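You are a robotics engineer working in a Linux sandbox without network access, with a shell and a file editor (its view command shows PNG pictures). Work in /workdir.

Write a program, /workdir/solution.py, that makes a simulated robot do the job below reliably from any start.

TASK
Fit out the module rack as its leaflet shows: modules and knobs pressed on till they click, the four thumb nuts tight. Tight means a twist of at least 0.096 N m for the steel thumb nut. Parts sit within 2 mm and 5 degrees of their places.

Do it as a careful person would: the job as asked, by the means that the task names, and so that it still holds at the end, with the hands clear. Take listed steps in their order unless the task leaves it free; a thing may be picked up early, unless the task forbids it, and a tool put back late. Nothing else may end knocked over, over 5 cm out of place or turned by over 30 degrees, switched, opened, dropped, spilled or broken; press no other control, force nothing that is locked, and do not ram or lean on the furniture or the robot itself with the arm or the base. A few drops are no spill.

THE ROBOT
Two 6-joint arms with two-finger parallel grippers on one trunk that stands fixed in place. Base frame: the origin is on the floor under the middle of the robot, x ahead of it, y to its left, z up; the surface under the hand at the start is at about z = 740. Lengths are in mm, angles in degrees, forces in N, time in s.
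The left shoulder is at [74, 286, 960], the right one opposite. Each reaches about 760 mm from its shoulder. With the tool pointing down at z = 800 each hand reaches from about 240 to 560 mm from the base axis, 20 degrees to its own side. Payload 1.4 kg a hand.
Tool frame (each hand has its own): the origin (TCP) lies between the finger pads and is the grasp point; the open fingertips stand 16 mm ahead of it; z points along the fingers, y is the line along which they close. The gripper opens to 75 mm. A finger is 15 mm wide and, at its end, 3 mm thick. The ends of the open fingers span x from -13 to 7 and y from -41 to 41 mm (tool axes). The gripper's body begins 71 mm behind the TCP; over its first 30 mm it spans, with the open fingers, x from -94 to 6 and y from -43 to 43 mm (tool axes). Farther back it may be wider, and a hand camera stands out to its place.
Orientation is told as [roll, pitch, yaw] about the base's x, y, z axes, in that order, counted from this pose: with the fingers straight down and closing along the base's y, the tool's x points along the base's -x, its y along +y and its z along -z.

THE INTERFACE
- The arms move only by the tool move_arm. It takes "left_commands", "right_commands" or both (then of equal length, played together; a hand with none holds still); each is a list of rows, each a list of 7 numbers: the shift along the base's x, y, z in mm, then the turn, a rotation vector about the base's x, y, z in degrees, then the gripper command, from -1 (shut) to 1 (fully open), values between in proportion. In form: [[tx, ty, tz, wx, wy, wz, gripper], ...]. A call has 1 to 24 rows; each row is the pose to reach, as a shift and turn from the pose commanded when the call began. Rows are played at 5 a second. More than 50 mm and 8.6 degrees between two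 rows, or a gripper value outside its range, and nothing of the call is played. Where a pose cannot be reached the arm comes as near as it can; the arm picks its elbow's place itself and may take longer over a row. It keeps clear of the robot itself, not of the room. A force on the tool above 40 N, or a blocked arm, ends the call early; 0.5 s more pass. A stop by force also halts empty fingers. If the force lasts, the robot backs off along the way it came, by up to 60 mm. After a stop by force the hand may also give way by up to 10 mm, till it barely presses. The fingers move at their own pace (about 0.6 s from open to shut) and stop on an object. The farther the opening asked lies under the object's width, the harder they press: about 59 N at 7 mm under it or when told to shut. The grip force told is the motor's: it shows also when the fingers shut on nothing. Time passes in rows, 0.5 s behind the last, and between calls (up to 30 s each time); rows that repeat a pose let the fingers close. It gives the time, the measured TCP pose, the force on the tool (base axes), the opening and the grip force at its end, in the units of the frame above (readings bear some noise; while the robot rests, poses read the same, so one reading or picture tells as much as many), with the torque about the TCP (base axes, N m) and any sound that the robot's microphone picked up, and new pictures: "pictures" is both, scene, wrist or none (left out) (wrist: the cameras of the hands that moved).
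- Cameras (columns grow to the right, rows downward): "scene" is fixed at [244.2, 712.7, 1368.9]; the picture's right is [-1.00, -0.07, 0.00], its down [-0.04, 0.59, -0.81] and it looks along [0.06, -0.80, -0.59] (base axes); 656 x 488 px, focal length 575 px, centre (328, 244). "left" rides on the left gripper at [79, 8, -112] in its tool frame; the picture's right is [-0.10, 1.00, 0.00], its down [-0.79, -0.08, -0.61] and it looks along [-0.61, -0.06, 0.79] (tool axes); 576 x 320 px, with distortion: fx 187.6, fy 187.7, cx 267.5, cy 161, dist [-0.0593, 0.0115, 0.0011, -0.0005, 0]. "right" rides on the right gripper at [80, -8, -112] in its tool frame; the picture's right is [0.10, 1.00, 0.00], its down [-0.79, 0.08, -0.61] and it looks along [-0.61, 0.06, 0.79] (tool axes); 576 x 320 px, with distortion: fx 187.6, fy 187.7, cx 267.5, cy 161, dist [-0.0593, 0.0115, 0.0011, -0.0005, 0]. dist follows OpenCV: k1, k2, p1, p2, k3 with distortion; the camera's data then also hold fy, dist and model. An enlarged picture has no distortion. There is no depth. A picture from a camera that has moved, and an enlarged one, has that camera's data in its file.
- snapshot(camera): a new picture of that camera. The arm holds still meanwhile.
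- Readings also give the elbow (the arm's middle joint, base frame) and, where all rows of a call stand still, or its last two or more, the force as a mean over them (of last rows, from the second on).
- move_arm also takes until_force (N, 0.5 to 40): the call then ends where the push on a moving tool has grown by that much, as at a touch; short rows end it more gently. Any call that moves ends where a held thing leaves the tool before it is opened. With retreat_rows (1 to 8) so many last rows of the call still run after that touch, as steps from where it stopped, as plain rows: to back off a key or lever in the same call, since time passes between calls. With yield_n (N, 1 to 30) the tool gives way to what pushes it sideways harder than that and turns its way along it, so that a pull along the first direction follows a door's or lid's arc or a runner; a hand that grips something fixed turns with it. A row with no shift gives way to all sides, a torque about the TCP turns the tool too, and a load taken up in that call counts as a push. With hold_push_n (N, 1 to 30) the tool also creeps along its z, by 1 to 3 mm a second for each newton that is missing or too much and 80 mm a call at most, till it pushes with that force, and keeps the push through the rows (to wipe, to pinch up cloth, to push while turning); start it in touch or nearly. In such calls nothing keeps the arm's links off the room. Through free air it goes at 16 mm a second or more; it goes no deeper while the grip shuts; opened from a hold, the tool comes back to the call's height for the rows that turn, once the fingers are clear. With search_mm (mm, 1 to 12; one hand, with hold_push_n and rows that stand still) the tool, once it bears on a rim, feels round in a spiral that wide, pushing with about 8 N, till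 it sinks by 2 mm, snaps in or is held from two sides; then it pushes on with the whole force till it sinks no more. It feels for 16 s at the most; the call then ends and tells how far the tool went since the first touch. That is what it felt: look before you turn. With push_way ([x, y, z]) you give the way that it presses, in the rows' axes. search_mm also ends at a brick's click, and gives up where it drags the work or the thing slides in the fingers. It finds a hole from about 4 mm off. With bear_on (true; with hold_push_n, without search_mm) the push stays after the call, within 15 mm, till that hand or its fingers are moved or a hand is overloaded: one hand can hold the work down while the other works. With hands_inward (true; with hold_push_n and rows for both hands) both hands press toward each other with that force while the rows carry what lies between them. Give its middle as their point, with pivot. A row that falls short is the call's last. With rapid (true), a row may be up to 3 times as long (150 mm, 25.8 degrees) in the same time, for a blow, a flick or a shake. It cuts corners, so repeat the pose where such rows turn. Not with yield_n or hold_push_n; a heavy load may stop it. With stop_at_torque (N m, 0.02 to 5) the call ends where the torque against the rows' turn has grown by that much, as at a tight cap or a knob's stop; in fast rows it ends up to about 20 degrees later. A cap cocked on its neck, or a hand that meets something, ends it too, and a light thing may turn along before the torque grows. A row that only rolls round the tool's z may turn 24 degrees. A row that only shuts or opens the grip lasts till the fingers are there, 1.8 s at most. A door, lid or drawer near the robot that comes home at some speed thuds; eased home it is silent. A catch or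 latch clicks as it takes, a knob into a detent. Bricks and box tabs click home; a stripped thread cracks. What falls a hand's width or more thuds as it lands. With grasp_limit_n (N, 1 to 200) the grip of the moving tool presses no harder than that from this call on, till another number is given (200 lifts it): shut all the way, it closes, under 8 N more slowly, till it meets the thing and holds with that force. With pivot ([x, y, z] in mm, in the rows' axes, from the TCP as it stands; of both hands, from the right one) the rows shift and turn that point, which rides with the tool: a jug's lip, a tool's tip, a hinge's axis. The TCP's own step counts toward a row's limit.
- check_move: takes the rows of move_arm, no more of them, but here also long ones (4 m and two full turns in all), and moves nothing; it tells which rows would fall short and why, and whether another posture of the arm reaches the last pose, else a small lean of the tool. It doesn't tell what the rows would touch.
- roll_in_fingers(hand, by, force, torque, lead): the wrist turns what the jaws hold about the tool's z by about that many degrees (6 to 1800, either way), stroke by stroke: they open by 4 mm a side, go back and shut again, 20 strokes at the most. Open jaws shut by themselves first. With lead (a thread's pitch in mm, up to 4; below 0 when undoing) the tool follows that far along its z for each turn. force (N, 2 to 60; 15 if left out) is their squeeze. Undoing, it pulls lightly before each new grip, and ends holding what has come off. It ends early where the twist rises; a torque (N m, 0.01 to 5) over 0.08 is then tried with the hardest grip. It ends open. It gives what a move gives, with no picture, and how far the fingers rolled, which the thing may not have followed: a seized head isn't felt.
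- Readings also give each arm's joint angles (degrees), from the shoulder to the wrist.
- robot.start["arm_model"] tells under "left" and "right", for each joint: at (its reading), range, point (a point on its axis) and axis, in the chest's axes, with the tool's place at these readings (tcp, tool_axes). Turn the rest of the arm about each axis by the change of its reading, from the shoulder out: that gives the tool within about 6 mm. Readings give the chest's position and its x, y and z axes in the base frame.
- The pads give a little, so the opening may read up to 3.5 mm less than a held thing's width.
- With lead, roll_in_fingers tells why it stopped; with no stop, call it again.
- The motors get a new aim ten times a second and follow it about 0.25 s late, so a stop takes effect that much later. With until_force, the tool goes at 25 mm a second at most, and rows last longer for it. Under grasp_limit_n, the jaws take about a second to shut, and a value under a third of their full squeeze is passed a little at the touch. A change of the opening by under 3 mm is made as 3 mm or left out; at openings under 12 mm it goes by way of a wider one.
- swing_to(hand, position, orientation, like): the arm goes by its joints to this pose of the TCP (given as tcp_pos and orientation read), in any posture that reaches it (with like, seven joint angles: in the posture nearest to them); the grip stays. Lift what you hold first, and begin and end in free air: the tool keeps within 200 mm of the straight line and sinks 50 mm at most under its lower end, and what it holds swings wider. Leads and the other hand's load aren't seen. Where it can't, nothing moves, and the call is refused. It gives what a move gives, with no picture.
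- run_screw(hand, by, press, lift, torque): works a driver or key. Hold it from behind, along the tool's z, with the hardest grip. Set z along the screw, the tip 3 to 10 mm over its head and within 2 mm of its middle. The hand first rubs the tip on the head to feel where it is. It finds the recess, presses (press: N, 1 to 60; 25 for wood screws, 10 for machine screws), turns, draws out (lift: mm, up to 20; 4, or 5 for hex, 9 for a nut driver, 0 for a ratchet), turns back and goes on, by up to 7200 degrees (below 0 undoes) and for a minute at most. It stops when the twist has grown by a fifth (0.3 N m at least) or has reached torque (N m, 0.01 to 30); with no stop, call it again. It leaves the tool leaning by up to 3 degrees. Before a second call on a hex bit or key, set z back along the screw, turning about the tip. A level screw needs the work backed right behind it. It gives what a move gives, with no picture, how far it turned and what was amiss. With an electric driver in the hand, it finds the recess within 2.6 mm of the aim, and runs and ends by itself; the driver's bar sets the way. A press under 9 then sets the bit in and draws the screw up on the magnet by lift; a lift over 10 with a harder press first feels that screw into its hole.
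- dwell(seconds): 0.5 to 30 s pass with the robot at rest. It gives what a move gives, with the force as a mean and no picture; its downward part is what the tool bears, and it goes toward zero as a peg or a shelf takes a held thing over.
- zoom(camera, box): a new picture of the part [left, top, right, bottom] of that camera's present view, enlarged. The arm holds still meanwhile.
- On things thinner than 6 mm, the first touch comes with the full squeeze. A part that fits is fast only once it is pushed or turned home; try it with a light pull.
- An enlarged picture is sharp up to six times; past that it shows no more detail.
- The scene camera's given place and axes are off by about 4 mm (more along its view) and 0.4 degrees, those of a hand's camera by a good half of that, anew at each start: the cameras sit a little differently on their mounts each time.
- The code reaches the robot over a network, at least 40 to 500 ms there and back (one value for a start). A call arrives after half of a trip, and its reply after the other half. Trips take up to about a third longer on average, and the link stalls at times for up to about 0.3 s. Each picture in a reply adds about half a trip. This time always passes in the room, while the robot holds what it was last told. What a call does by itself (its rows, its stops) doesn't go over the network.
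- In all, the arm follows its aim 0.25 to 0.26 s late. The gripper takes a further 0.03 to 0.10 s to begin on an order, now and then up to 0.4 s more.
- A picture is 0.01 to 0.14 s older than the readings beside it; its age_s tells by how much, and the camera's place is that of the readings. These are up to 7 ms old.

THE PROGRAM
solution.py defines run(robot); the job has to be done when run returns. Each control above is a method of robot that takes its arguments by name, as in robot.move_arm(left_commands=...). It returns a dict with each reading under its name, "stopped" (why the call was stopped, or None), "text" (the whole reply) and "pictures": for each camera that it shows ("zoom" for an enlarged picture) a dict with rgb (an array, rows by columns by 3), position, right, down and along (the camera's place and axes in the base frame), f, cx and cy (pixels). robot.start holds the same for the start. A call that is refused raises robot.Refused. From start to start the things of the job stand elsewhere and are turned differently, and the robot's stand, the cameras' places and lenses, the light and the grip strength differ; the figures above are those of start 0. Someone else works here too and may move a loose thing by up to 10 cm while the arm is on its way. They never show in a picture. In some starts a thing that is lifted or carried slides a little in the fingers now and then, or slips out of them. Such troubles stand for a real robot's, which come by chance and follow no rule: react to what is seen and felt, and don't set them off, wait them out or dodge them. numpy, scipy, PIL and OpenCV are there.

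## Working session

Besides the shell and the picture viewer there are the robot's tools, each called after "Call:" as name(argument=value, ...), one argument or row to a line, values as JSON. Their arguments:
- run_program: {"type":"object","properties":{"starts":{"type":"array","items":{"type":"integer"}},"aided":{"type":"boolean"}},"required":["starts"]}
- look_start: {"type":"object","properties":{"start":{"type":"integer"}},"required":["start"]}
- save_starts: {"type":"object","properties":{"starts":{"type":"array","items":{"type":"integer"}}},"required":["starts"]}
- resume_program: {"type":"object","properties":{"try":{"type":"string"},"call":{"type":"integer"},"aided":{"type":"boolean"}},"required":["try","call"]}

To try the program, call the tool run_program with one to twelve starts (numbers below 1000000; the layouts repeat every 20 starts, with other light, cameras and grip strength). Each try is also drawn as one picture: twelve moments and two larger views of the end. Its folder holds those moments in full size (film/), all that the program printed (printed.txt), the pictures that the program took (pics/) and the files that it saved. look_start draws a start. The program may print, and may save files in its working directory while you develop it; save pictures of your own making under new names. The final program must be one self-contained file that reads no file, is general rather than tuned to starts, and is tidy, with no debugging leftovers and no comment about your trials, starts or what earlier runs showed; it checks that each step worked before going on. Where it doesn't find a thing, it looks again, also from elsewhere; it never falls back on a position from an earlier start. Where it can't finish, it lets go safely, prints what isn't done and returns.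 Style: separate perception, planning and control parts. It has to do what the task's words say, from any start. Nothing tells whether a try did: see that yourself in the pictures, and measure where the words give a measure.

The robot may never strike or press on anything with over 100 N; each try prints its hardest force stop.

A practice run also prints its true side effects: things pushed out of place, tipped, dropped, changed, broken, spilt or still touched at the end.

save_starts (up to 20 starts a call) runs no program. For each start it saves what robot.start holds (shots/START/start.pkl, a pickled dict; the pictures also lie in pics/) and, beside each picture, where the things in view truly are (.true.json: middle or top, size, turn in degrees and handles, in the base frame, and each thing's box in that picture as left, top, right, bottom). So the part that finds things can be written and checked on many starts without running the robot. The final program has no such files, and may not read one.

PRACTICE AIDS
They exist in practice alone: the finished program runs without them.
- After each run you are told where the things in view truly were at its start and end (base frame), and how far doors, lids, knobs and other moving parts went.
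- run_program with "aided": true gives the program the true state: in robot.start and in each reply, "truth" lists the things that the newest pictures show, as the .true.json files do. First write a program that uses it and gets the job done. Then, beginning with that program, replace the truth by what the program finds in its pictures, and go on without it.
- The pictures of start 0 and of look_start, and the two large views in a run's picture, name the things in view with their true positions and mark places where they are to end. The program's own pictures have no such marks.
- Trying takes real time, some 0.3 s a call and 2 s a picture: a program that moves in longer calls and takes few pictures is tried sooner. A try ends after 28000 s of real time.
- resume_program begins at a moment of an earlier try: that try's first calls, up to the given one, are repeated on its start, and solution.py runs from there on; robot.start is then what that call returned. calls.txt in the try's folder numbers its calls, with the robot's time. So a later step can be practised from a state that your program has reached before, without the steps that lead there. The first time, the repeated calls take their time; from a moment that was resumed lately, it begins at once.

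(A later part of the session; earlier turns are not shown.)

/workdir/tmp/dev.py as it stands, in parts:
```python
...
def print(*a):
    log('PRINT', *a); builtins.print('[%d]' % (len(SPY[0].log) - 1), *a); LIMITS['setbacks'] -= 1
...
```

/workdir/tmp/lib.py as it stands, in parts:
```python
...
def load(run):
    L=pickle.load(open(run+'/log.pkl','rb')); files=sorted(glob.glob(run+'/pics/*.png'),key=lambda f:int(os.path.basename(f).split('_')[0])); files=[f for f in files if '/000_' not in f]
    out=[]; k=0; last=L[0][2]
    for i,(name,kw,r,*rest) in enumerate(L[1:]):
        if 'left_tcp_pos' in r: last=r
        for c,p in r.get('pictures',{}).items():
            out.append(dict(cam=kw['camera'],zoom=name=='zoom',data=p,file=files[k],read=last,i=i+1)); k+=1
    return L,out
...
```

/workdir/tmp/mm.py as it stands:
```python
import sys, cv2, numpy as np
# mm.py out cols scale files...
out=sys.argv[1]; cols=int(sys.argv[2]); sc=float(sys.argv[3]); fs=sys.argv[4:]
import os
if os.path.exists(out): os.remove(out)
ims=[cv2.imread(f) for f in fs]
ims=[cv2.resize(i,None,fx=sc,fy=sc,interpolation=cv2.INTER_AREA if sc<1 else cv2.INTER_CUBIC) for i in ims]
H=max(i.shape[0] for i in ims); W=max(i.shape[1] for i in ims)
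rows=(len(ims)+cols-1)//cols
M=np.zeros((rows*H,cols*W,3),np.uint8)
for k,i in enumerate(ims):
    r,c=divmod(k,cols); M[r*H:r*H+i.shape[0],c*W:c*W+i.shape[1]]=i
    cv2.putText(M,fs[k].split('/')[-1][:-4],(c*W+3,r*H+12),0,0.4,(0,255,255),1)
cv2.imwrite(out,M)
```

```bash
cd /workdir; export OPENBLAS_NUM_THREADS=1; d=runs/032_start233; python3 tmp/mm.py tmp/m.png 2 1 $d/o0573.jpg $d/o0579.jpg $d/o0581.jpg $d/o0587.jpg $d/o0614.jpg $d/o0639.jpg
```

```text
(no output)
```

View /workdir/tmp/m.png

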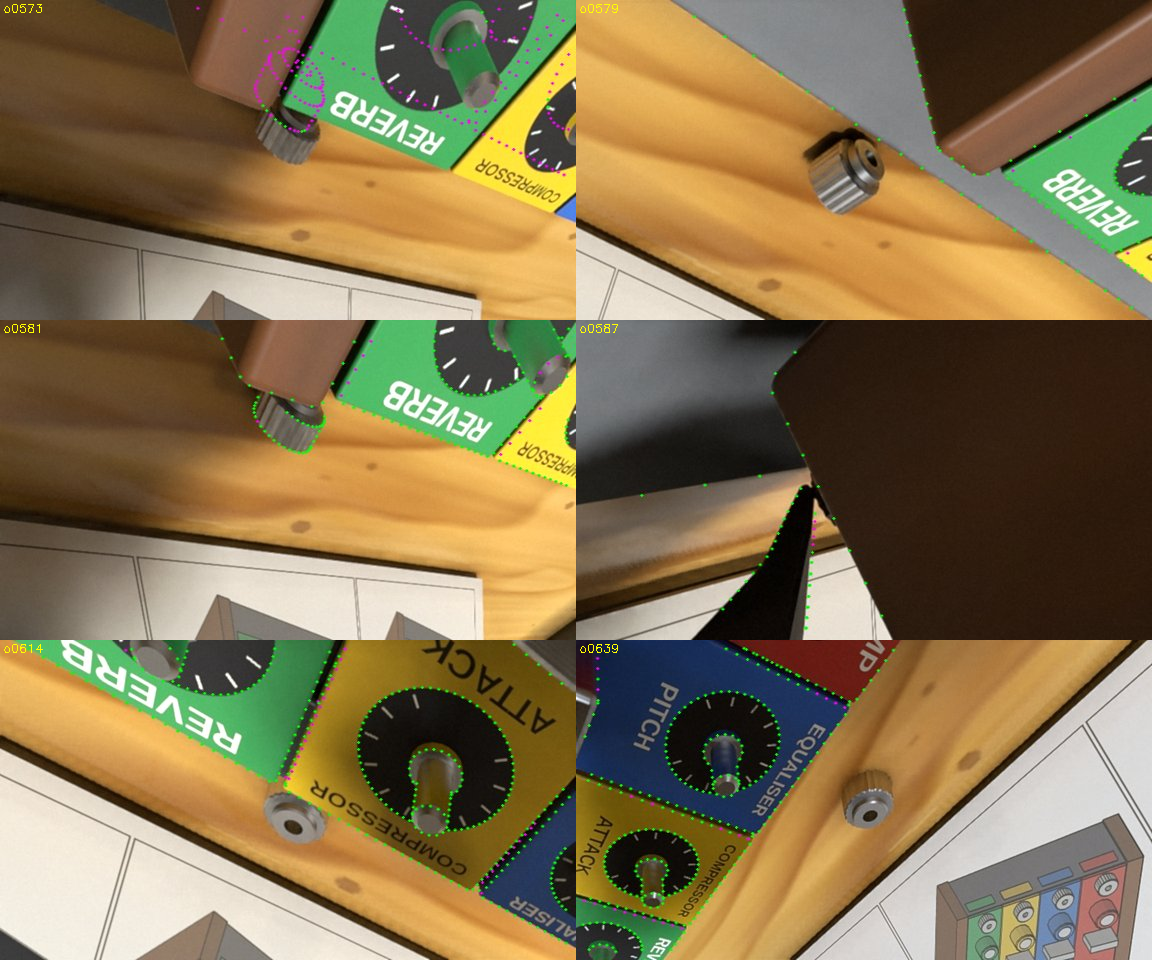

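```bash
cd /workdir; export OPENBLAS_NUM_THREADS=1; cat tmp/pl.py; cat tmp/lib.py | head -70; python3 - <<'E'
import json,glob
d=json.load(open('shots/13/pics/000_scene.true.json'))
print(type(d))
for t in (d if isinstance(d,list) else d.get('things',d)): print(str(t)[:200])
E
```

```text
exec(open('/workdir/tmp/t4.py').read().split("if __name__")[0])
def true_world(s,variant=0):
    st=pickle.load(open(f'/workdir/shots/{s}/start.pkl','rb'))
    w=World({h:inverse(readpose(st,h))@camera_pose(st['pictures'][h]) for h in HANDS})
    for h in HANDS: w.arm_moved(h,PARKED*[SIDE[h],1,1,1,1,1])
    c=np.eye(6)*1e-4; w.put(w.rack,pose((*RACKS[s],750)),c); w.site=w.pose(w.rack); w.put(w.board,pose((RACKS[s][0]-60,RACKS[s][1],750)),c); nuts=iter(w.nuts)
    for t in truth_of(s):
        n=t['name'].split()
        if n[-1]=='module': th=w.modules[n[0]]; R=rots(2,(t['yaw']+90)*DEG)@rots(0,-t['tilt']*DEG)
        elif n[-1] in('knob','nut'):
            th=next(nuts) if n[-1]=='nut' else [k for k in w.knobs if (k.kind,k.colour)==(n[0],n[1])][0]
            yaw=t['yaw']+90*variant
            if 20<t['tilt']<60: yaw=(-90 if abs(t['centre'][0]-RACKS[s][0]+225)<15 else 0)
            R=rots(2,yaw*DEG)@rots(0,t['tilt']*DEG)
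        else: continue
        T=pose(np.array(t['centre'])-R@th.shape.middle,R); w.put(th,T,c)
    return w
def desc(m):
    g=m.grasp; R=g.tool[:3,:3]; T=m.target@inverse(g.held)
    return f"{g.hand[0]}{m.cost:.0f}/{g.cost:.0f}(t{np.arcsin(-R[2,0])/DEG:.0f} r{np.arcsin(R[2,1])/DEG:.0f} w{g.width:.0f}+{g.opening-g.width:.0f}>t{np.arcsin(-T[2,0])/DEG:.0f}{'' if m.final else ' @%d,%d'%tuple(m.target[:2,3])+'a%d'%round(np.arccos(np.clip(m.target[2,2],-1,1))/DEG)})"
if __name__=='__main__':
  for s in map(int,sys.argv[2:]):
    w=true_world(s,int(sys.argv[1])); rng=np.random.default_rng(0); hand='left'; t0=time.time(); out=[]; n=0
    jobs=[(w.modules[c],c) for c in COLOURS]+list(zip(sorted(w.nuts,key=lambda n:-w.pose(n)[1,3] if n.found else 0),COLOURS))+[(k,k.colour) for k in w.knobs]
    for th,c in jobs:
        if not th.found: out.append(f'{th}:unknown'); continue
        seat=seat_of(w,th,c); d=[]; p0=w.middle(th)
        if not seat.base.found or (seat.base is not w.rack and not seat.base.fitted): continue
        for k in range(5):
            m=Planner(w,th,seat,hand).next_move()
            sn=plan_snatch(w,th,m.grasp.cost if m else np.inf)
            if sn:
                mv=Planner(w,th,None,sn.hand); mv=mv.aside([sn]) or mv.as_taken(sn,w.pose(th)[:3,:3])
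                d.append('SNATCH%.1f/%s '%(sn.cost,m and round(m.grasp.cost,1))+desc(mv)); n+=1
                r=min(rests(th),key=lambda r:abs(r.turn[2,2]-mv.target[2,2]) if th.round else np.abs(r.turn[2]-mv.target[2,:3]).sum())
                w.put(th,resting(th.shape,turn_onto(mv.target[:3,:3]@(r.turn[2] if not th.round else mv.target[2,:3]),EZ)@mv.target[:3,:3],carry(mv.target,th.shape.middle),750),np.eye(6)); continue
            if m is None: d.append('NONE'); break
            d.append(desc(m)); hand=m.grasp.hand; n+=1
            if m.final: w.put(th,seat.local,np.eye(6),seat.base); th.fitted=True; break
            r=min(rests(th),key=lambda r:np.abs(r.turn[2]-m.target[2,:3]).sum()); w.put(th,resting(th.shape,m.target[:3,:3]@r.turn.T@r.settled,carry(m.target,th.shape.middle),750),np.eye(6))
        if th.kind=='nut' and th.fitted:
            r=plan_strokes(w,th,seat)
            if r is None or len(r[1])<11: d.append('strokes %s'%(r and len(r[1])))
        if len(d)>1 or m is None or m.cost>8: out.append(f'{th}{p0.round().astype(int)}: '+' '.join(d))
    print(s,RACKS[s],'moves',n,'cpu %.0f'%(time.time()-t0)); print('\n'.join('    '+o for o in out),flush=True)
import sys,glob,pickle,json,os,time
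for f in sorted(glob.glob('/workdir/src/p[0-9]*.py')): exec(compile(open(f).read(),f,'exec'))
np.set_printoptions(precision=2,suppress=True,linewidth=200)
D6=np.array([1,1,1,57.3,57.3,57.3])
def readpose(r,h): return pose(r[h+'_tcp_pos'],Rotation.from_euler('xyz',r[h+'_orientation'],degrees=True).as_matrix()@TOOL_DOWN)
def load(run):
    L=pickle.load(open(run+'/log.pkl','rb')); files=sorted(glob.glob(run+'/pics/*.png'),key=lambda f:int(os.path.basename(f).split('_')[0])); files=[f for f in files if '/000_' not in f]
    out=[]; k=0; last=L[0][2]
    for i,(name,kw,r,*rest) in enumerate(L[1:]):
        if 'left_tcp_pos' in r: last=r
        for c,p in r.get('pictures',{}).items():
            out.append(dict(cam=kw['camera'],zoom=name=='zoom',data=p,file=files[k],read=last,i=i+1)); k+=1
    return L,out
def pdata(e): return dict(e['data'],rgb=cv2.imread(e['file'])[:,:,::-1])
def draw(p,solids,wanted,sc=1,reach=3,gain=1):
    E=Edges(p,solids,wanted).search(reach); im=np.clip(p.image[:,:,::-1]*gain,0,255).astype(np.uint8); im=cv2.resize(im,None,fx=sc,fy=sc,interpolation=cv2.INTER_CUBIC)
    miss,w,_=E.compare([T for _,T in solids],1.0)
    for px,ww in zip(E.pixels,w):
        cv2.circle(im,tuple(np.round(((px+.5)*sc-.5)*16).astype(int)),16,(0,255,0) if ww>.4 else (255,0,255),-1,cv2.LINE_AA,4)
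    return im
def montage(ims,cols,path='/workdir/tmp/a.png'):
    H=max(i.shape[0] for i in ims); W=max(i.shape[1] for i in ims); ims=[np.pad(i,((0,H-i.shape[0]),(0,W-i.shape[1]),(0,0))) for i in ims]
    while len(ims)%cols: ims.append(0*ims[0])
    cv2.imwrite(path,np.vstack([np.hstack(ims[i:i+cols]) for i in range(0,len(ims),cols)]))
RACKS=[(411,-30),(461,20),(461,120),(411,70),(561,20),(511,20),(461,20),(511,20),(461,120),(511,20),(561,-30),(511,-80),(511,-30),(511,20),(511,70),(461,20),(461,-30),(461,-30),(511,70),(461,-80)]
class Replay:
    """feeds logged pictures to a fresh World"""
    def __init__(s,run):
        s.L,s.P=load(run); st=s.L[0][2]
        s.world=World({h:inverse(readpose(st,h))@camera_pose(st['pictures'][h]) for h in HANDS}); s.white={}; s.at=0
    def pictures(s):
        for e in s.P:
            h=e['cam']
            if h=='scene': continue
            for name,kw,r,_ in s.L[s.at:e['i']]:
                for k in HANDS:
                    if k+'_tcp_pos' in r:
                        q=joints_for(k,readpose(r,k))
                        if np.isfinite(q).all(): s.world.arm_moved(k,q)
            s.at=e['i']; d=pdata(e)
            if h not in s.white: s.white[h]=white_of(d['rgb'])
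            s.world.arm_moved(h,joints_for(h,camera_pose(d)@inverse(s.world.mounts[h])))
            p=Picture(d,s.white[h]); op=e['read'][h+'_opening']; p.T=s.world.camera(h); p.hand=(hand_shape(op),s.world.pose(h))
            yield e,h,op,p
<class 'dict'>
{'name': 'red module', 'centre': [521.0, -225.0, 786.0], 'size': [41.0, 136.0, 73.0], 'yaw': -90.0, 'tilt': 0, 'foot_top_z': [750.0, 823.0], 'box': [281, 160, 349, 200]}
{'name': 'large red knob', 'centre': [406.0, 195.0, 758.0], 'size': [22.0, 22.0, 17.0], 'yaw': -139.0, 'tilt': 0, 'foot_top_z': [750.0, 767.0], 'box': [308, 335, 323, 354]}
{'name': 'small red knob', 'centre': [408.0, 6.0, 758.0], 'size': [16.0, 16.0, 17.0], 'yaw': -84.0, 'tilt': 0, 'foot_top_z': [750.0, 767.0], 'box': [338, 260, 347, 273]}
{'name': 'steel thumb nut', 'centre': [358.0, -1.0, 756.0], 'size': [19.0, 19.0, 13.0], 'yaw': -5.0, 'tilt': 0, 'foot_top_z': [750.0, 763.0], 'box': [366, 263, 377, 274]}
{'name': 'blue module', 'centre': [521.0, 190.0, 786.0], 'size': [41.0, 136.0, 73.0], 'yaw': -90.0, 'tilt': 0, 'foot_top_z': [750.0, 823.0], 'box': [195, 292, 289, 345]}
{'name': 'large blue knob', 'centre': [372.0, -107.0, 758.0], 'size': [22.0, 22.0, 17.0], 'yaw': -127.0, 'tilt': 0, 'foot_top_z': [750.0, 767.0], 'box': [369, 225, 380, 239]}
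{'name': 'small blue knob', 'centre': [265.0, -48.0, 748.0], 'size': [16.0, 16.0, 17.0], 'yaw': -95.0, 'tilt': 90, 'foot_top_z': [738.0, 758.0], 'box': [421, 259, 432, 269]}
{'name': 'steel thumb nut', 'centre': [353.0, 131.0, 756.0], 'size': [19.0, 19.0, 13.0], 'yaw': -26.0, 'tilt': 0, 'foot_top_z': [750.0, 763.0], 'box': [352, 315, 365, 328]}
{'name': 'yellow module', 'centre': [543.0, -127.0, 770.0], 'size': [41.0, 136.0, 73.0], 'yaw': 92.0, 'tilt': 88, 'foot_top_z': [748.0, 791.0], 'box': [260, 192, 327, 210]}
{'name': 'large yellow knob', 'centre': [406.0, -154.0, 758.0], 'size': [22.0, 22.0, 17.0], 'yaw': -108.0, 'tilt': 0, 'foot_top_z': [750.0, 767.0], 'box': [356, 210, 367, 223]}
{'name': 'small yellow knob', 'centre': [402.0, 85.0, 758.0], 'size': [16.0, 16.0, 17.0], 'yaw': -63.0, 'tilt': 0, 'foot_top_z': [750.0, 767.0], 'box': [331, 290, 340, 303]}
{'name': 'steel thumb nut', 'centre': [627.0, -15.0, 749.0], 'size': [19.0, 19.0, 13.0], 'yaw': 89.0, 'tilt': 90, 'foot_top_z': [738.0, 761.0], 'box': [227, 239, 236, 250]}
{'name': 'green module', 'centre': [619.0, 301.0, 770.0], 'size': [41.0, 136.0, 73.0], 'yaw': -11.0, 'tilt': 85, 'foot_top_z': [736.0, 803.0], 'box': [98, 335, 201, 391]}
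{'name': 'large green knob', 'centre': [408.0, -208.0, 758.0], 'size': [22.0, 22.0, 17.0], 'yaw': -124.0, 'tilt': 0, 'foot_top_z': [750.0, 767.0]}
{'name': 'small green knob', 'centre': [397.0, 361.0, 748.0], 'size': [16.0, 16.0, 17.0], 'yaw': 180.0, 'tilt': 90, 'foot_top_z': [738.0, 758.0]}
{'name': 'steel thumb nut', 'centre': [358.0, 183.0, 756.0], 'size': [19.0, 19.0, 13.0], 'yaw': 59.0, 'tilt': 0, 'foot_top_z': [750.0, 763.0], 'box': [342, 338, 355, 351]}
```

```bash
cd /workdir; cat src/p3_world.py
```

```text
# ======================================================================================================
# Perception: where the hands and the things truly are
# ======================================================================================================

POOR_MATCH = 0.3        # with fewer of its edges found, a thing is not where it is thought to be


def spread(shift, turn, about=np.zeros(3)):
    """The covariance of a twist from deviations in mm and degrees, the turn being about a given point."""
    M = lever(-np.asarray(about, float))
    return M @ np.diag(np.r_[np.broadcast_to(shift, 3), np.broadcast_to(turn, 3) * DEG] ** 2) @ M.T


def both_axes(R):
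    return np.kron(np.eye(2), R)


class Thing:
    """A rigid thing. Its pose is kept relative to its parent: another thing, a hand's name, or None for the room."""

    def __init__(self, kind, colour, shape):
        self.kind, self.colour, self.shape = kind, colour, shape
        self.parent, self.local = None, None
        self.slot = None                # its place in the covariance
        self.sure = False               # whether it has been looked at closely where it lies
        self.score = 0.0                # how well it matched when it was found
        self.doubts = 0                 # in how many pictures on end it has not matched
        self.last_place = None
        self.fitted = False
        self.fallen = False             # whether it has slipped out of the fingers and lies as it fell
        self.misses = []                # tool poses with which it could not be picked up

    @property
    def found(self):
        return self.local is not None

    @property
    def plain(self):
        """Whether it has been found beyond doubt; shadows and print may pass for a nut."""
        return self.found and (self.sure or self.kind != "nut" or self.score > 0.68)

    @property
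    def loose(self):
        return self.found and self.parent is None

    @property
    def round(self):
        return self.kind in RADIUS

    def __str__(self):
        noun = {"large": "large knob", "small": "small knob", "nut": "thumb nut"}.get(self.kind, self.kind)
        return f"{self.colour} {noun}" if self.colour else noun


class ArmErrors:
    """How a hand's true pose departs from what its motors read."""

    OFFSET, STAND, FLEX, PLAY, SLACK, MOUNT = (slice(k, k + 6) for k in range(0, 36, 6))
    COUNT = 36
    PRIOR = np.r_[np.array([2, 1, 1, 3, 3, 3]) * DEG, 7, 7, 7, np.full(3, 1.5 * DEG),
                  np.array([0, 0.04, 0.06, 0.25, 0.4, 0]) * DEG, np.array([0.1, 0.05, 0.05, 0.1, 0.1, 0.1]) * DEG,
                  np.full(3, 0.6), np.full(3, 0.15 * DEG), np.full(3, 3.0), np.full(3, 0.25 * DEG)]
    STAND_CENTRE = np.array([400.0, 0.0, 850.0])
    MASSES = np.array([1.2, 1.0, 0.5, 0.4, 0.7])

    def __init__(self, hand):
        self.hand = hand
        self.values = np.zeros(self.COUNT)
        self.values[self.FLEX] = np.array([0, 0.05, 0.1, 0.55, 0.8, 0]) * DEG
        self.values[self.PLAY] = -np.array([0.18, 0.05, 0.05, 0.05, 0.05, 0.05]) * DEG

    def weight_torques(self, q):
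        points, axes, T = joint_frames(self.hand, q)
        lumps = np.vstack([(points[1:4] + points[2:5]) / 2, points[4], carry(T, [-40, 0, -90])])
        torques = np.einsum("jlc,jc->jl", np.cross(lumps - points[:, None], -EZ), axes) * self.MASSES * 9.81e-3
        return np.triu(torques, -1).sum(1)

    def bend(self, q, sense):
        return self.values[self.OFFSET] + self.values[self.FLEX] * self.weight_torques(q) + self.values[self.PLAY] * sense

    def stand(self):
        return nudged(pose(self.STAND_CENTRE), self.values[self.STAND]) @ pose(-self.STAND_CENTRE)

    def tool(self, q, sense):
        """The true pose of the tool when the motors read q and last turned in the given senses."""
        return nudged(self.stand() @ forward(self.hand, q + self.bend(q, sense)), self.values[self.SLACK])

    def rate(self, q, sense):
        """The twist of the tool for a change in each of the values."""
        J = both_axes(self.stand()[:3, :3]) @ jacobian(self.hand, q + self.bend(q, sense))
        return np.hstack([J, lever(self.tool(q, sense)[:3, 3] - self.STAND_CENTRE), J * self.weight_torques(q),
                          J * sense, np.eye(6), np.zeros((6, 6))])

    def rough_joints(self, T):
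        """The readings at which the tool has these true poses, to within a degree; for stacks of poses."""
        return joints_for(self.hand, inverse(self.stand()) @ T) - self.values[self.OFFSET]

    def joints(self, T, sense=0.0):
        """The readings at which the tool has this true pose; NaN out of reach."""
        true = joints_for(self.hand, inverse(self.stand()) @ nudged(T, -self.values[self.SLACK]))
        return true - self.bend(true - self.values[self.OFFSET], sense)


class World:
    """One Kalman filter over the errors of both arms and the poses of all things, fed by edges in pictures."""

    def __init__(self, mounts):
        self.mounts, self.rng = mounts, np.random.default_rng(0)
        self.site = None                # the pose in which the rack stands when the work begins
        self.errors = {hand: ArmErrors(hand) for hand in HANDS}
        self.arm_slot = {hand: slice(k * ArmErrors.COUNT, (k + 1) * ArmErrors.COUNT) for k, hand in enumerate(HANDS)}
        self.joints, self.sense = {}, {hand: np.zeros(6) for hand in HANDS}
        self.rack, self.board = Thing("rack", None, rack_shape()), Thing("board", None, board_shape())
        self.modules = {colour: Thing("module", colour, module_shape(colour)) for colour in COLOURS}
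        self.knobs = [Thing(size, colour, knob_shape(size, colour)) for size in SHAFT_X for colour in COLOURS]
        self.nuts = [Thing("nut", None, nut_shape()) for _ in COLOURS]
        self.parts = [*self.modules.values(), *self.nuts, *self.knobs]
        self.things = [self.rack, self.board, *self.parts]
        for k, thing in enumerate(self.things):
            thing.slot = slice(2 * ArmErrors.COUNT + 6 * k, 2 * ArmErrors.COUNT + 6 * k + 6)
        self.P = np.diag(np.r_[ArmErrors.PRIOR, ArmErrors.PRIOR, np.zeros(6 * len(self.things))] ** 2)

    def pose(self, item):
        """The true pose of a thing or of a hand's tool."""
        if item is None:
            return np.eye(4)
        if item in HANDS:
            return self.errors[item].tool(self.joints[item], self.sense[item])
        return self.pose(item.parent) @ item.local

    def middle(self, thing):
        return carry(self.pose(thing), thing.shape.middle)

    def held(self, hand):
        return next((thing for thing in self.parts if thing.parent == hand), None)

    def camera(self, hand):
        return self.pose(hand) @ self.mount(hand)

    def mount(self, hand):
        return nudged(self.mounts[hand], self.errors[hand].values[ArmErrors.MOUNT])

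    def solids(self, but=()):
        return [(thing.shape, self.pose(thing)) for thing in self.things if thing.found and thing not in but]

    def rate(self, item):
        """The twist of a thing or a tool, in the room's axes, for a change in each of the filter's values."""
        rate = np.zeros((6, len(self.P)))
        if item in HANDS:
            rate[:, self.arm_slot[item]] = self.errors[item].rate(self.joints[item], self.sense[item])
        elif item is not None:
            R = self.pose(item.parent)[:3, :3]
            rate = lever(R @ item.local[:3, 3]) @ self.rate(item.parent)
            rate[:, item.slot] = both_axes(R)
        return rate

    def relative_rate(self, thing, base):
        return self.rate(thing) - lever((self.pose(thing) - self.pose(base))[:3, 3]) @ self.rate(base)

    def camera_rate(self, hand):
        R = self.pose(hand)[:3, :3]
        rate = lever(R @ self.mount(hand)[:3, 3]) @ self.rate(hand)
        rate[:, self.arm_slot[hand]][:, ArmErrors.MOUNT] = both_axes(R)
        return rate

    def put(self, thing, local, covariance, parent=None):
        """Starts the estimate of a thing afresh."""
        thing.parent, thing.local, thing.doubts = parent, local, 0
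        self.P[thing.slot, :] = self.P[:, thing.slot] = 0
        self.P[thing.slot, thing.slot] = covariance

    def hand_over(self, thing, parent):
        """Keeps a thing's pose relative to another parent from now on."""
        T, base = self.pose(thing), self.pose(parent)
        change = np.eye(len(self.P))
        change[thing.slot] = both_axes(base[:3, :3].T) @ self.relative_rate(thing, parent)
        self.P = change @ self.P @ change.T
        thing.parent, thing.local = parent, inverse(base) @ T

    def forget(self, thing):
        thing.last_place = self.middle(thing) if thing.plain else thing.last_place
        self.put(thing, None, 0.0)
        thing.sure, thing.fitted, thing.score = False, False, 0.0

    def loosen(self, thing, shift, turn):
        """Allows for a move of a thing, of so many mm and degrees along and about the room's axes."""
        T, axes = self.pose(thing), both_axes(self.pose(thing.parent)[:3, :3])
        self.P[thing.slot, thing.slot] += axes.T @ spread(shift, turn, T[:3, :3] @ thing.shape.middle) @ axes

    def doubt_arm(self, hand):
        self.P[self.arm_slot[hand], self.arm_slot[hand]] += np.diag((ArmErrors.PRIOR / 3) ** 2)

    def felt(self, thing, base, gap):
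        """Takes in that a thing touched another when it was thought to be gap above it."""
        row = self.relative_rate(thing, base)[2]
        gain = self.P @ row / (row @ self.P @ row + 0.35 ** 2)
        self.apply(-gain * gap)
        self.P -= np.outer(gain, row @ self.P)

    def anchor(self, thing):
        """Takes a thing's pose as exact, so that the frame of all estimates stops drifting."""
        shared = self.P[:, thing.slot]
        self.P = self.P - shared @ np.linalg.solve(shared[thing.slot], shared.T)

    def floor(self, point):
        """The height of the board or the table under a point."""
        over = np.abs(carry(inverse(self.pose(self.board)), point)[..., :2]) < BOARD_HALF
        return np.where(over.all(-1), BOARD_Z, TABLE_Z)

    def arm_moved(self, hand, q):
        """Notes a new reading. What the error model misses at one posture is forgotten on the way to the next."""
        step = q - self.joints.get(hand, q)
        self.joints[hand] = q
        play = np.maximum(-self.errors[hand].values[ArmErrors.PLAY], 0.05 * DEG)
        self.sense[hand] = np.clip(self.sense[hand] + step / play, -1, 1)
        kept = np.exp(-np.linalg.norm(step) / (40 * DEG))
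        rows = np.arange(len(self.P))[self.arm_slot[hand]][ArmErrors.SLACK]
        self.errors[hand].values[ArmErrors.SLACK] *= kept
        self.P[rows, :] *= kept
        self.P[:, rows] *= kept
        self.P[rows, rows] += (1 - kept ** 2) * ArmErrors.PRIOR[ArmErrors.SLACK] ** 2

    def apply(self, step):
        for hand in HANDS:
            self.errors[hand].values = self.errors[hand].values + step[self.arm_slot[hand]]
        for thing in self.things:
            if thing.found:
                thing.local = nudged(thing.local, step[thing.slot])

    def state(self):
        return [errors.values for errors in self.errors.values()], [thing.local for thing in self.things]

    def restore(self, state):
        for errors, values in zip(self.errors.values(), state[0]):
            errors.values = values
        for thing, local in zip(self.things, state[1]):
            thing.local = local

    def seen_at(self, hand, thing, seen, covariance):
        """Takes in that a thing was seen at this pose in the axes of a hand's camera."""
        total = np.zeros(len(self.P))
        for _ in range(4):
            T, camera = self.pose(thing), self.camera(hand)
            G = self.rate(thing) - lever(T[:3, 3] - camera[:3, 3]) @ self.camera_rate(hand)
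            gain = self.P @ G.T @ np.linalg.inv(G @ self.P @ G.T + covariance)
            step = gain @ (twist_to(T, camera @ seen) + G @ total) - total
            self.apply(step)
            total += step
        self.P -= gain @ G @ self.P

    def observe(self, picture, hand, opening):
        """Refines all estimates by a picture of a hand's camera. Returns how well each thing in view matched."""
        things, before = [thing for thing in self.things if thing.found], self.state()
        gripper = hand_shape(opening)
        P, scores = self.fit_edges(picture, hand, gripper, things, things)
        sound = [thing for thing in things if scores.get(thing, 1) > POOR_MATCH]
        if len(sound) < len(things):
            self.restore(before)
            P = self.fit_edges(picture, hand, gripper, things, sound)[0]
        self.P = (P + P.T) / 2
        picture.T, picture.hand = self.camera(hand), (gripper, self.pose(hand))
        return scores

    def fit_edges(self, picture, hand, gripper, things, trusted):
        items, shapes = things + [hand], [thing.shape for thing in things] + [gripper]
        wanted = [k for k, item in enumerate(items) if item in trusted or item == hand]
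        total, identity = np.zeros(len(self.P)), np.eye(len(self.P))

        def poses():
            picture.T = self.camera(hand)
            return [self.pose(item) for item in items]

        for first in (True, False):
            now, camera_rate = poses(), self.camera_rate(hand)
            edges = Edges(picture, list(zip(shapes, now)), wanted)
            G = np.array([self.rate(item) - lever(T[:3, 3] - picture.eye) @ camera_rate for item, T in zip(items, now)])
            for k in np.flatnonzero([shape.radius < 30 for shape in shapes]):
                ray = unit(now[k][:3, 3] - picture.eye)         # the size of a small thing tells too little of its range
                G[k, :3] -= np.outer(ray, ray @ G[k, :3])
            rows = np.einsum("ni,nij->nj", edges.compare(now, 1.0)[2], G[edges.owner])
            doubt = np.sqrt(np.maximum(((rows @ self.P) * rows).sum(1), 0))
            reach = np.clip(3 * doubt + 3, 3, 16 if first else 4)
            edges.search(reach)
            noise = edges.noise()
            for share in np.linspace(1, 0, 7 if first else 3):
                sigma = 0.9 * (reach / 2) ** share
                miss, weight, _ = edges.compare(poses(), sigma)
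                weight = weight / (noise * sigma / 0.9) ** 2
                gain = np.linalg.solve(identity + self.P @ (rows.T @ (rows * weight[:, None])), identity)
                step = gain @ (self.P @ (rows.T @ (weight * miss)) - total)
                self.apply(step)
                total += step
        weight = edges.compare(poses(), 1.0)[1]
        matched, due = (np.bincount(edges.owner, w, len(items)) for w in (weight * edges.trust, edges.trust))
        return gain @ self.P, {thing: matched[k] / due[k] for k, thing in enumerate(things) if due[k] >= 8}
```

```bash
cd /workdir; export OPENBLAS_NUM_THREADS=1; python3 tmp/mm.py tmp/m.png 2 1 shots/13/pics/000_scene.png shots/12/pics/000_scene.png shots/4/pics/000_scene.png shots/0/pics/000_scene.png; (time python3 tmp/pl.py 0 13 12) 2>&1 | cut -c1-260
```

```text
13 (511, 20) moves 24 cpu 9
    red module[ 521 -225  786]: r10/2(t45 r0 w26+13>t45)
    yellow module[ 543 -127  770]: r16/5(t-35 r-0 w8+13>t52 @545,-178a0) r5/0(t30 r0 w26+13>t30)
    green module[619 301 770]: l18/4(t47 r0 w8+13>t-38 @554,246a0) l7/1(t38 r0 w26+13>t38)
    thumb nut[627 -15 749]: SNATCH8.6/None r11/9(t37 r29 w20+12>t37 @360,124a90) l15/6(t-18 r-14 w18+9>t55 @359,32a20) r2/1(t15 r-0 w18+16>t15)
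    blue small knob[265 -48 748]: l19/1(t-7 r0 w16+16>t-8 @328,25a90) l12/2(t45 r0 w16+16>t-25 @342,41a20) l4/0(t30 r-0 w16+16>t30)
    green small knob[397 361 748]: l19/1(t-7 r0 w16+16>t-8 @442,301a90) l12/1(t-30 r0 w16+16>t40 @353,80a20) r5/1(t30 r0 w16+16>t30)
Traceback (most recent call last):
  File "/workdir/tmp/pl.py", line 34, in <module>
    d.append('SNATCH%.1f/%s '%(sn.cost,m and round(m.grasp.cost,1))+desc(mv)); n+=1
                                                                    ~~~~^^^^
  File "/workdir/tmp/pl.py", line 19, in desc
    g=m.grasp; R=g.tool[:3,:3]; T=m.target@inverse(g.held)
      ^^^^^^^
AttributeError: 'NoneType' object has no attribute 'grasp'

real	0m15.909s
user	0m15.388s
sys	0m0.401s
```

View /workdir/tmp/m.png

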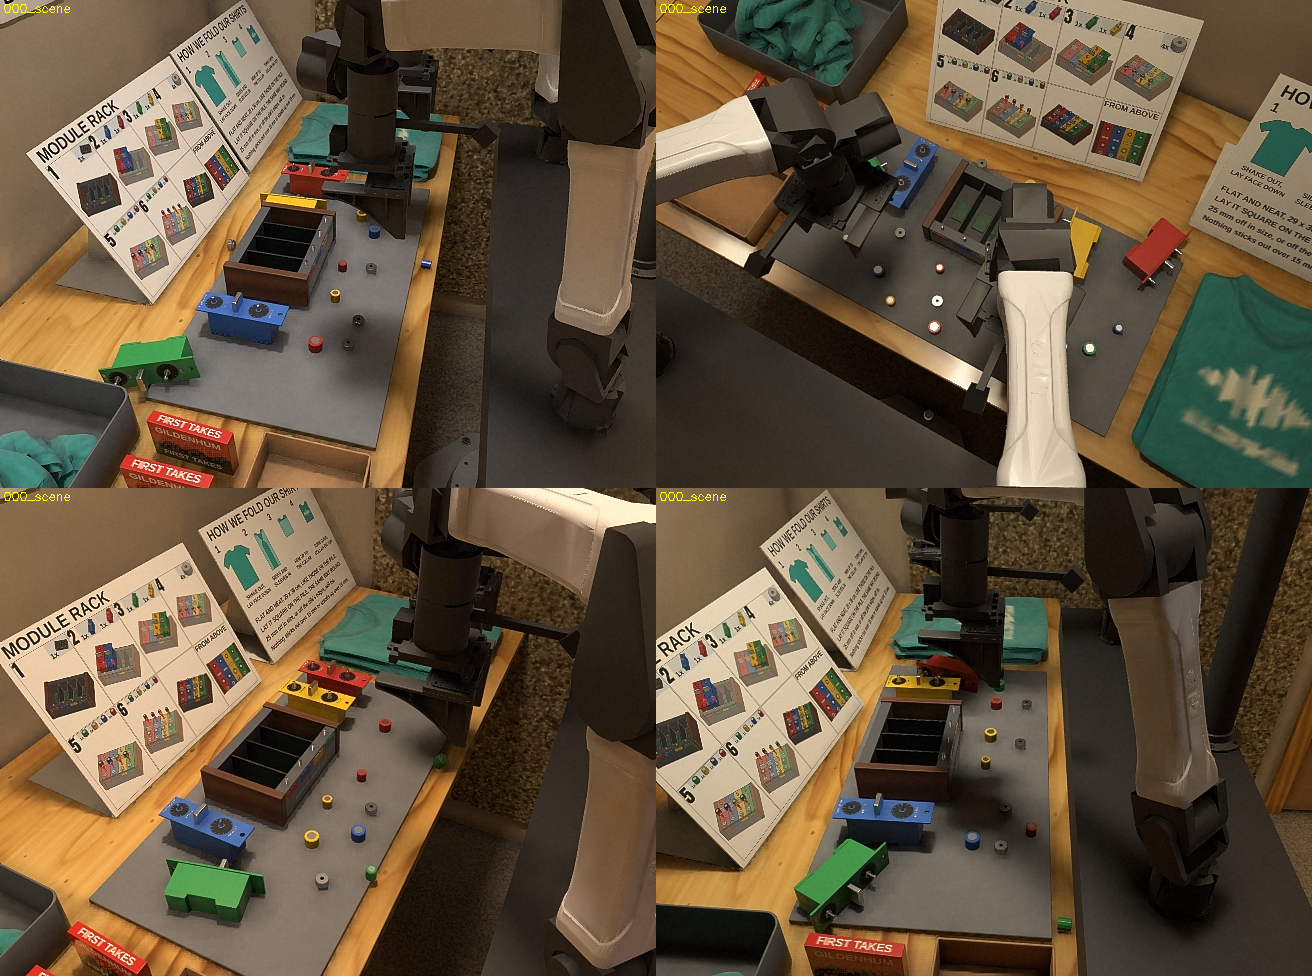

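```bash
cd /workdir; grep -n "PRINT\|SNATCH\|FIT\|PLAN thumb\|PART thumb\|examined thumb\| ! " runs/032_start112/trace.txt | grep -v "torque grew\|snap\|click" | cut -d: -f2- | cut -c1-200 | head -70; python3 - <<'E'
import json
for t in json.load(open('shots/12/pics/000_scene.true.json'))['things']: print(t['name'],t['centre'],t['tilt'])
E
```

```text
[61] PART thumb_nut [-131.2 -196.4    5.4] a1 0.82  
[61] PART thumb_nut [-84.  138.2   6.4] a1 0.75  
[61] PART thumb_nut [-160.1   19.9    6.4] a0 0.61  
[61] PART thumb_nut [101.9  78.7   8.8] a90 0.72  
[64]  examined thumb nut [-84.  137.5   6.3] a0 0.78
[66]  examined thumb nut [-160.3   19.6    6.2] a1 0.82
[68]  examined thumb nut [102.7  76.2   6.3] a0 0.83
[68] PART thumb_nut [-131.1 -196.5    5.4] a1 0.82  
[68] PART thumb_nut [-84.1 137.4   6.3] a0 0.78 sure 
[68] PART thumb_nut [-160.3   19.6    6.2] a1 0.82 sure 
[68] PART thumb_nut [102.7  76.2   6.3] a0 0.83 sure 
[68] PART thumb_nut [-131.1 -196.5    5.4] a1 0.82  
[68] PART thumb_nut [-84.1 137.4   6.3] a0 0.78 sure 
[68] PART thumb_nut [-160.3   19.6    6.2] a1 0.82 sure 
[68] PART thumb_nut [102.7  76.2   6.3] a0 0.83 sure 
[119] FIT module red True 306.80 cpu 4.96
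[146] FIT module blue True 350.50 cpu 2.42
[223] FIT module yellow True 518.70 cpu 24.53
[282]     ! {'stopped': 'stopped in row 9 (right hand): the held thing left the tool; the commanded pose is now the measured one'}
[282] PRINT Setback: the right arm stopped: stopped in row 9 (right hand): the held thing left the tool; the commanded pose is now the measured one.
[309] FIT module green True 709.60 cpu 28.97
[309]  PLAN thumb nut final cost 1.6/0.7 left w18/34 yaw-52 tilt15 roll-1 -> [-60.  63.  66.] a0 yaw-0 tilt15 roll-0 cpu 0
[392] FIT nut red True 921.00 cpu 5.78
[393]  PLAN thumb nut final cost 14.7/12.5 left w18/34 yaw-0 tilt25 roll-15 -> [-60.  21.  66.] a0 yaw-0 tilt26 roll-0 cpu 0
[393]  SNATCH thumb nut 12.48 left cost 4.93 w20/32 yaw-16 tilt28 roll-25
[404]  NOPLAN thumb nut
[404]  NOPLAN thumb nut
[414]  examined thumb nut [117.5  75.7  -1.4] a90 0.82
[414]  PLAN thumb nut via cost 26.4/10.0 left w18/34 yaw-17 tilt30 roll-22 -> [-144.   96.    9.] a90 yaw-79 tilt26 roll0 cpu 1
[414]  SNATCH thumb nut 10.01 left cost 3.09 w19/32 yaw-14 tilt32 roll-22
[423]     ! {'stopped': 'stopped in row 10 (left hand): the held thing left the tool; the commanded pose is now the measured one'}
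[423] PRINT Setback: the left arm stopped: stopped in row 10 (left hand): the held thing left the tool; the commanded pose is now the measured one.
[426]  examined thumb nut [-160.1   20.     6.3] a0 0.75
[426]  PLAN thumb nut final cost 1.8/0.2 left w18/34 yaw-101 tilt22 roll-0 -> [-60.  21.  66.] a0 yaw-0 tilt23 roll-0 cpu 0
[533] FIT nut blue True 1246.90 cpu 14.26
[536]  examined thumb nut [-131.5 -196.8    6.3] a1 0.73
[536]  PLAN thumb nut final cost 1.1/0.0 right w18/34 yaw58 tilt14 roll-0 -> [-60. -21.  66.] a0 yaw75 tilt15 roll-0 cpu 0
[620] FIT nut yellow True 1464.30 cpu 6.46
[653]  examined thumb nut REFUTED [-210.3  317.9    9.5]
[686]  examined thumb nut REFUTED [145.  215.1  -1.5]
[702]  examined thumb nut REFUTED [-94.9 360.2  -1. ]
[719]  examined thumb nut REFUTED [-270.7  127.4   -1.4]
[727] PRINT Setback: the thumb nut is not to be seen.
[755]  examined thumb nut REFUTED [-21.1 328.5  -1.3]
[787]  examined thumb nut REFUTED [145.5 216.4  -1.5]
[805]  examined thumb nut REFUTED [-270.    13.2   -0.9]
[815]  examined thumb nut REFUTED [-252.1    2.2   -0.8]
[828]  examined thumb nut REFUTED [-96.3 360.7  -1.1]
[838]  examined thumb nut REFUTED [-92.  325.6  -1.2]
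[838] PRINT Setback: the thumb nut is not to be seen.
[866]  examined thumb nut REFUTED [  36.6 -329.6   -2.9]
[895]  examined thumb nut REFUTED [ 92.3 307.6  -1.4]
[908]  examined thumb nut REFUTED [-96.3 354.9  -1.1]
[918]  examined thumb nut REFUTED [-55.1 352.8  -1.3]
[931]  examined thumb nut REFUTED [148.  213.9  -1.5]
[937] PRINT Setback: the thumb nut is not to be seen.
[967]  examined thumb nut REFUTED [-36.9 326.3  -1.1]
[1000]  examined thumb nut REFUTED [-210.4  313.3    9.1]
[1013]  examined thumb nut REFUTED [-96.3 361.3  -1.3]
[1021]  examined thumb nut REFUTED [ 40.  343.8  -1.4]
[1031]  examined thumb nut REFUTED [145.1 213.8  -1.6]
[1044]  examined thumb nut REFUTED [ 36.8 355.3  -1.4]
[1044] PRINT Setback: the thumb nut is not to be seen.
[1052]  examined thumb nut REFUTED [-42.1 331.   -1.3]
[1081]  examined thumb nut REFUTED [-38.5 325.    2.4]
[1110]  examined thumb nut REFUTED [-93.2 352.   -1.1]
[1122]  examined thumb nut REFUTED [-102.6  342.6   -1.4]
[1137]  examined thumb nut REFUTED [-146.5  347.5   -1.5]
[1149]  examined thumb nut REFUTED [ 90.2 313.7   8.3]
[1149] PRINT Setback: the thumb nut is not to be seen.
red module [601.0, -302.0, 770.0] 88
large red knob [310.0, -28.0, 758.0] 0
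small red knob [403.0, 15.0, 758.0] 0
steel thumb nut [351.0, -10.0, 756.0] 0
blue module [521.0, 140.0, 786.0] 0
large blue knob [350.0, 105.0, 758.0] 0
small blue knob [452.0, -296.0, 758.0] 0
steel thumb nut [614.0, 47.0, 756.0] 0
yellow module [538.0, -166.0, 770.0] 88
small yellow knob [314.0, 59.0, 758.0] 0
steel thumb nut [380.0, -226.0, 756.0] 0
green module [525.0, 250.0, 770.0] 88
large green knob [399.0, -268.0, 758.0] 0
small green knob [374.0, 184.0, 758.0] 0
steel thumb nut [427.0, 108.0, 756.0] 0
grey project board [451.0, -30.0, 745.0] 0
```

```bash
cd /workdir; export OPENBLAS_NUM_THREADS=1; d=runs/032_start112; awk -F'[][]' '$2>=393 && $2<=424' $d/trace.txt | grep -v "verdict" | cut -c1-170; python3 tmp/mm.py tmp/m.png 2 1 $(for n in 398 399 400 401 402 403 404 405 406 407 408 409 418 419 420 421 422; do [ -f $d/o0$n.jpg ] && echo $d/o0$n.jpg; done | tail -6)
```

```text
[393]  PLAN thumb nut final cost 14.7/12.5 left w18/34 yaw-0 tilt25 roll-15 -> [-60.  21.  66.] a0 yaw-0 tilt26 roll-0 cpu 0
[393]  SNATCH thumb nut 12.48 left cost 4.93 w20/32 yaw-16 tilt28 roll-25
[396]     see l f513 cam [-0.1 -0.2  0.4 -0.1  0.1  0. ] R0.82 rm0.82 bm0.68 tn0.81 ylk0.79
[397]    go [-1.4  1.5 -0.6  0.2  0.  -0.1]
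[398]     see l f727 cam [-0.1 -0.5  0.1  0.1 -0.1  0. ] R0.81 tn0.80
[399]    go [-0.9 -0.3 -0.7  0.1  0.1  0. ]
[400]    dip [ 0.4  0.8  0.4  0.  -0.1  0. ] F[0.9 0.2 2. ] Mz 0.06 op 30.4
[401]    fingers F[-8.7  2.4  3. ] Mz 0.08 op 19.4 moved [-0.5 -1.  -1.1]
[402]     see l f738 cam [-0.1  0.   0.1 -0.  -0.   0. ] R0.75 tn0.78 held [ 0.5 -0.3  0.3  0.8  1.5 -1.2]
[404]     see l f738 cam [ 0.  0.  0. -0.  0. -0.] tn0.69 held [-0.  -0.  -0.  -0.1 -0.1  0.9]
[404]  NOPLAN thumb nut
[404]  NOPLAN thumb nut
[406]     see l f349 cam [ 0.1  0.2 -0.5  0.   0.1  0.1] R0.86 B0.84 rm0.81 bm0.79 ym0.77 tn0.80 held [ 0.   0.  -0.  -0.3 -0.   0. ]
[407]    go [-1.1 -0.1  2.9 -0.1 -0.4  0.1]
[408]     see l f738 cam [ 0.3 -0.2  0.3 -0.  -0.   0. ] R0.80 rm0.54 tn0.78 held [ 0.  -0.  -0.   0.   0.2 -0.4]
[409]    dip [ 1.9 -1.   2.3 -0.4 -0.9 -0. ] F[-0.8  0.4  2.5] Mz 0.07 op 19.4
[410]    dip [ 2.8 -0.9 -0.4 -0.3 -1.  -0.1] F[-4.4  1.   2.1] Mz 0.05 op 19.4
[411]    fingers F[-2.  -0.1  2.5] Mz 0.04 op 37.4 moved [ 0.1 -0.  -0.2]
[412]  SET thumb nut 960.50
[414]     see l f721 cam [-0.3  0.2  0.4 -0.1  0.   0.1] R0.86 B0.85 rm0.84 bm0.80 ylk0.86
[414]  examined thumb nut [117.5  75.7  -1.4] a90 0.82
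[414]  PLAN thumb nut via cost 26.4/10.0 left w18/34 yaw-17 tilt30 roll-22 -> [-144.   96.    9.] a90 yaw-79 tilt26 roll0 cpu 1
[414]  SNATCH thumb nut 10.01 left cost 3.09 w19/32 yaw-14 tilt32 roll-22
[416]     see l f514 cam [ 0.1  0.1  0.4 -0.   0.   0.1] R0.82 rm0.80 tn0.75 ylk0.79
[417]    go [-2.   0.1 -2.5  0.1  0.6  0. ]
[418]     see l f727 cam [-0.1 -0.3  0.   0.   0.   0. ] R0.82 tn0.63
[419]    go [ 0.5 -1.2 -1.2 -0.2 -0.3 -0.2]
[420]    dip [-1.5 -0.3  1.  -0.1 -0.  -0.1] F[ 1.  -0.6  2.6] Mz -0.05 op 32.5
[421]    fingers F[-5.2  2.   1.8] Mz -0.04 op 17.6 moved [ 0.   0.2 -0.9]
[422]     see l f738 cam [-0.   0.2  0.1  0.  -0.  -0. ] R0.72 tn0.55 held [-0.4 -1.1 -0.2 -0.9  1.2 -2.1]
[422]     find_held 0.47 [ 0.6 -0.4 -0.4  0.   1.5  1.6]
[423]     ! {'stopped': 'stopped in row 10 (left hand): the held thing left the tool; the commanded pose is now the measured one'}
[423] PRINT Setback: the left arm stopped: stopped in row 10 (left hand): the held thing left the tool; the commanded pose is now the measured one.
```

View /workdir/tmp/m.png

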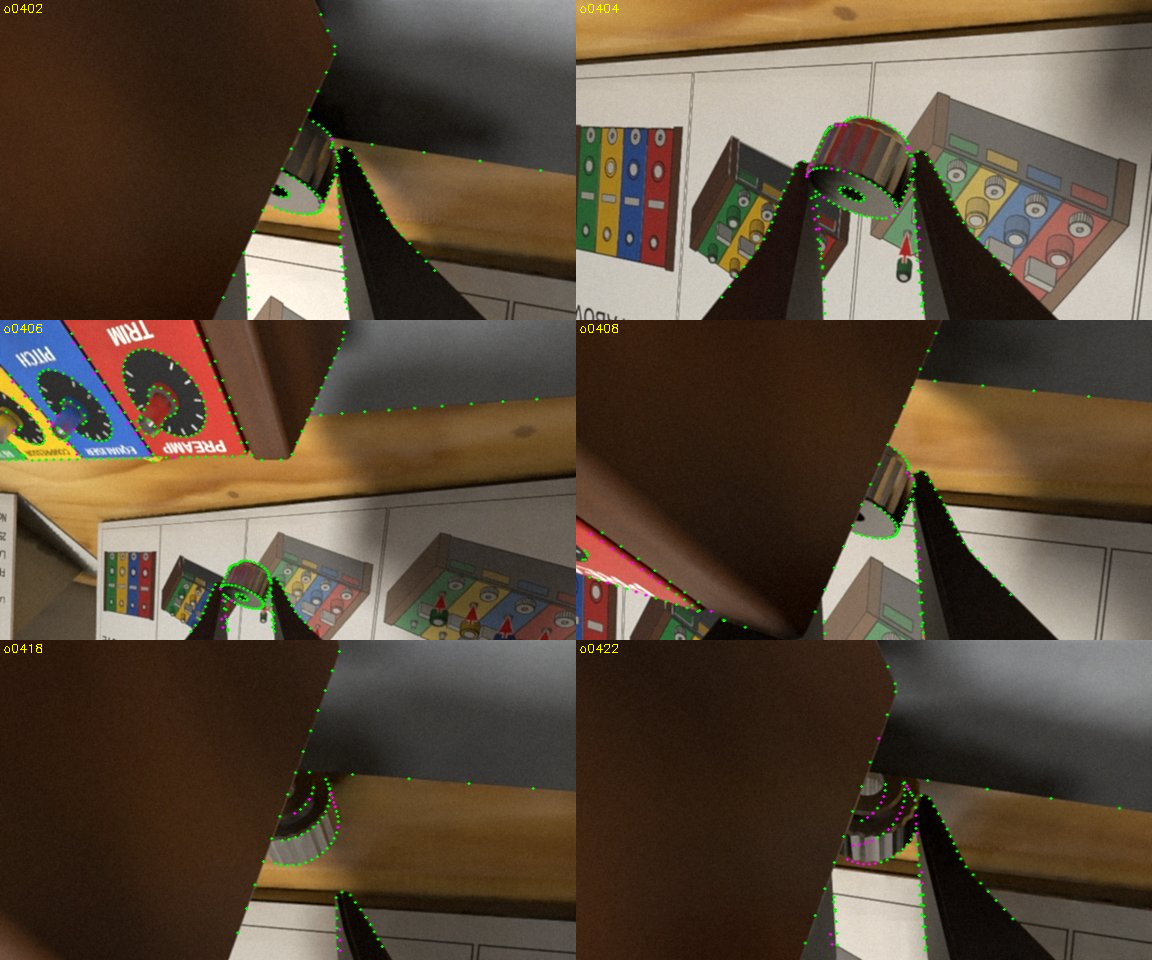

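```bash
cd /workdir; for f in runs/0{1[5-9],2[0-9],32}_start*/trace.txt; do awk -v f=$(basename $(dirname $f)) '/ PLAN | SNATCH .*cost/{last=$0; n++} /PICKED|SNATCH.*cost/{k++} /! .*left the tool/{split(last,a," "); match($0,/row [0-9]+/); print f, $1, substr($0,RSTART,RLENGTH), "pick#" k, a[2],a[3],a[4],a[5]}' $f; done 2>/dev/null; echo; grep -c "SNATCH thumb.*cost\|SNATCH.*knob.*cost" runs/0{2[0-9],32}_start*/trace.txt | grep -v ":0"
```

```text
024_start109 [147] row 8 pick#2 PLAN yellow module final
024_start119 [197] row 8 pick#5 PLAN red module via
024_start119 [254] row 8 pick#7 PLAN red module via
028_start112 [263] row 6 pick#9 PLAN green module final
028_start112 [276] row 9 pick#9 PLAN green module via
028_start130 [158] row 9 pick#3 PLAN blue module final
028_start130 [351] row 10 pick#3 PLAN blue module via
032_start112 [282] row 9 pick#8 PLAN green module final
032_start112 [423] row 10 pick#12 SNATCH thumb nut 10.01
032_start233 [588] row 11 pick#13 SNATCH thumb nut right

runs/028_start120/trace.txt:7
runs/028_start127/trace.txt:1
runs/028_start133/trace.txt:1
runs/028_start134/trace.txt:1
runs/028_start135/trace.txt:1
runs/028_start139/trace.txt:1
runs/032_start112/trace.txt:2
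runs/032_start220/trace.txt:3
runs/032_start233/trace.txt:3
```

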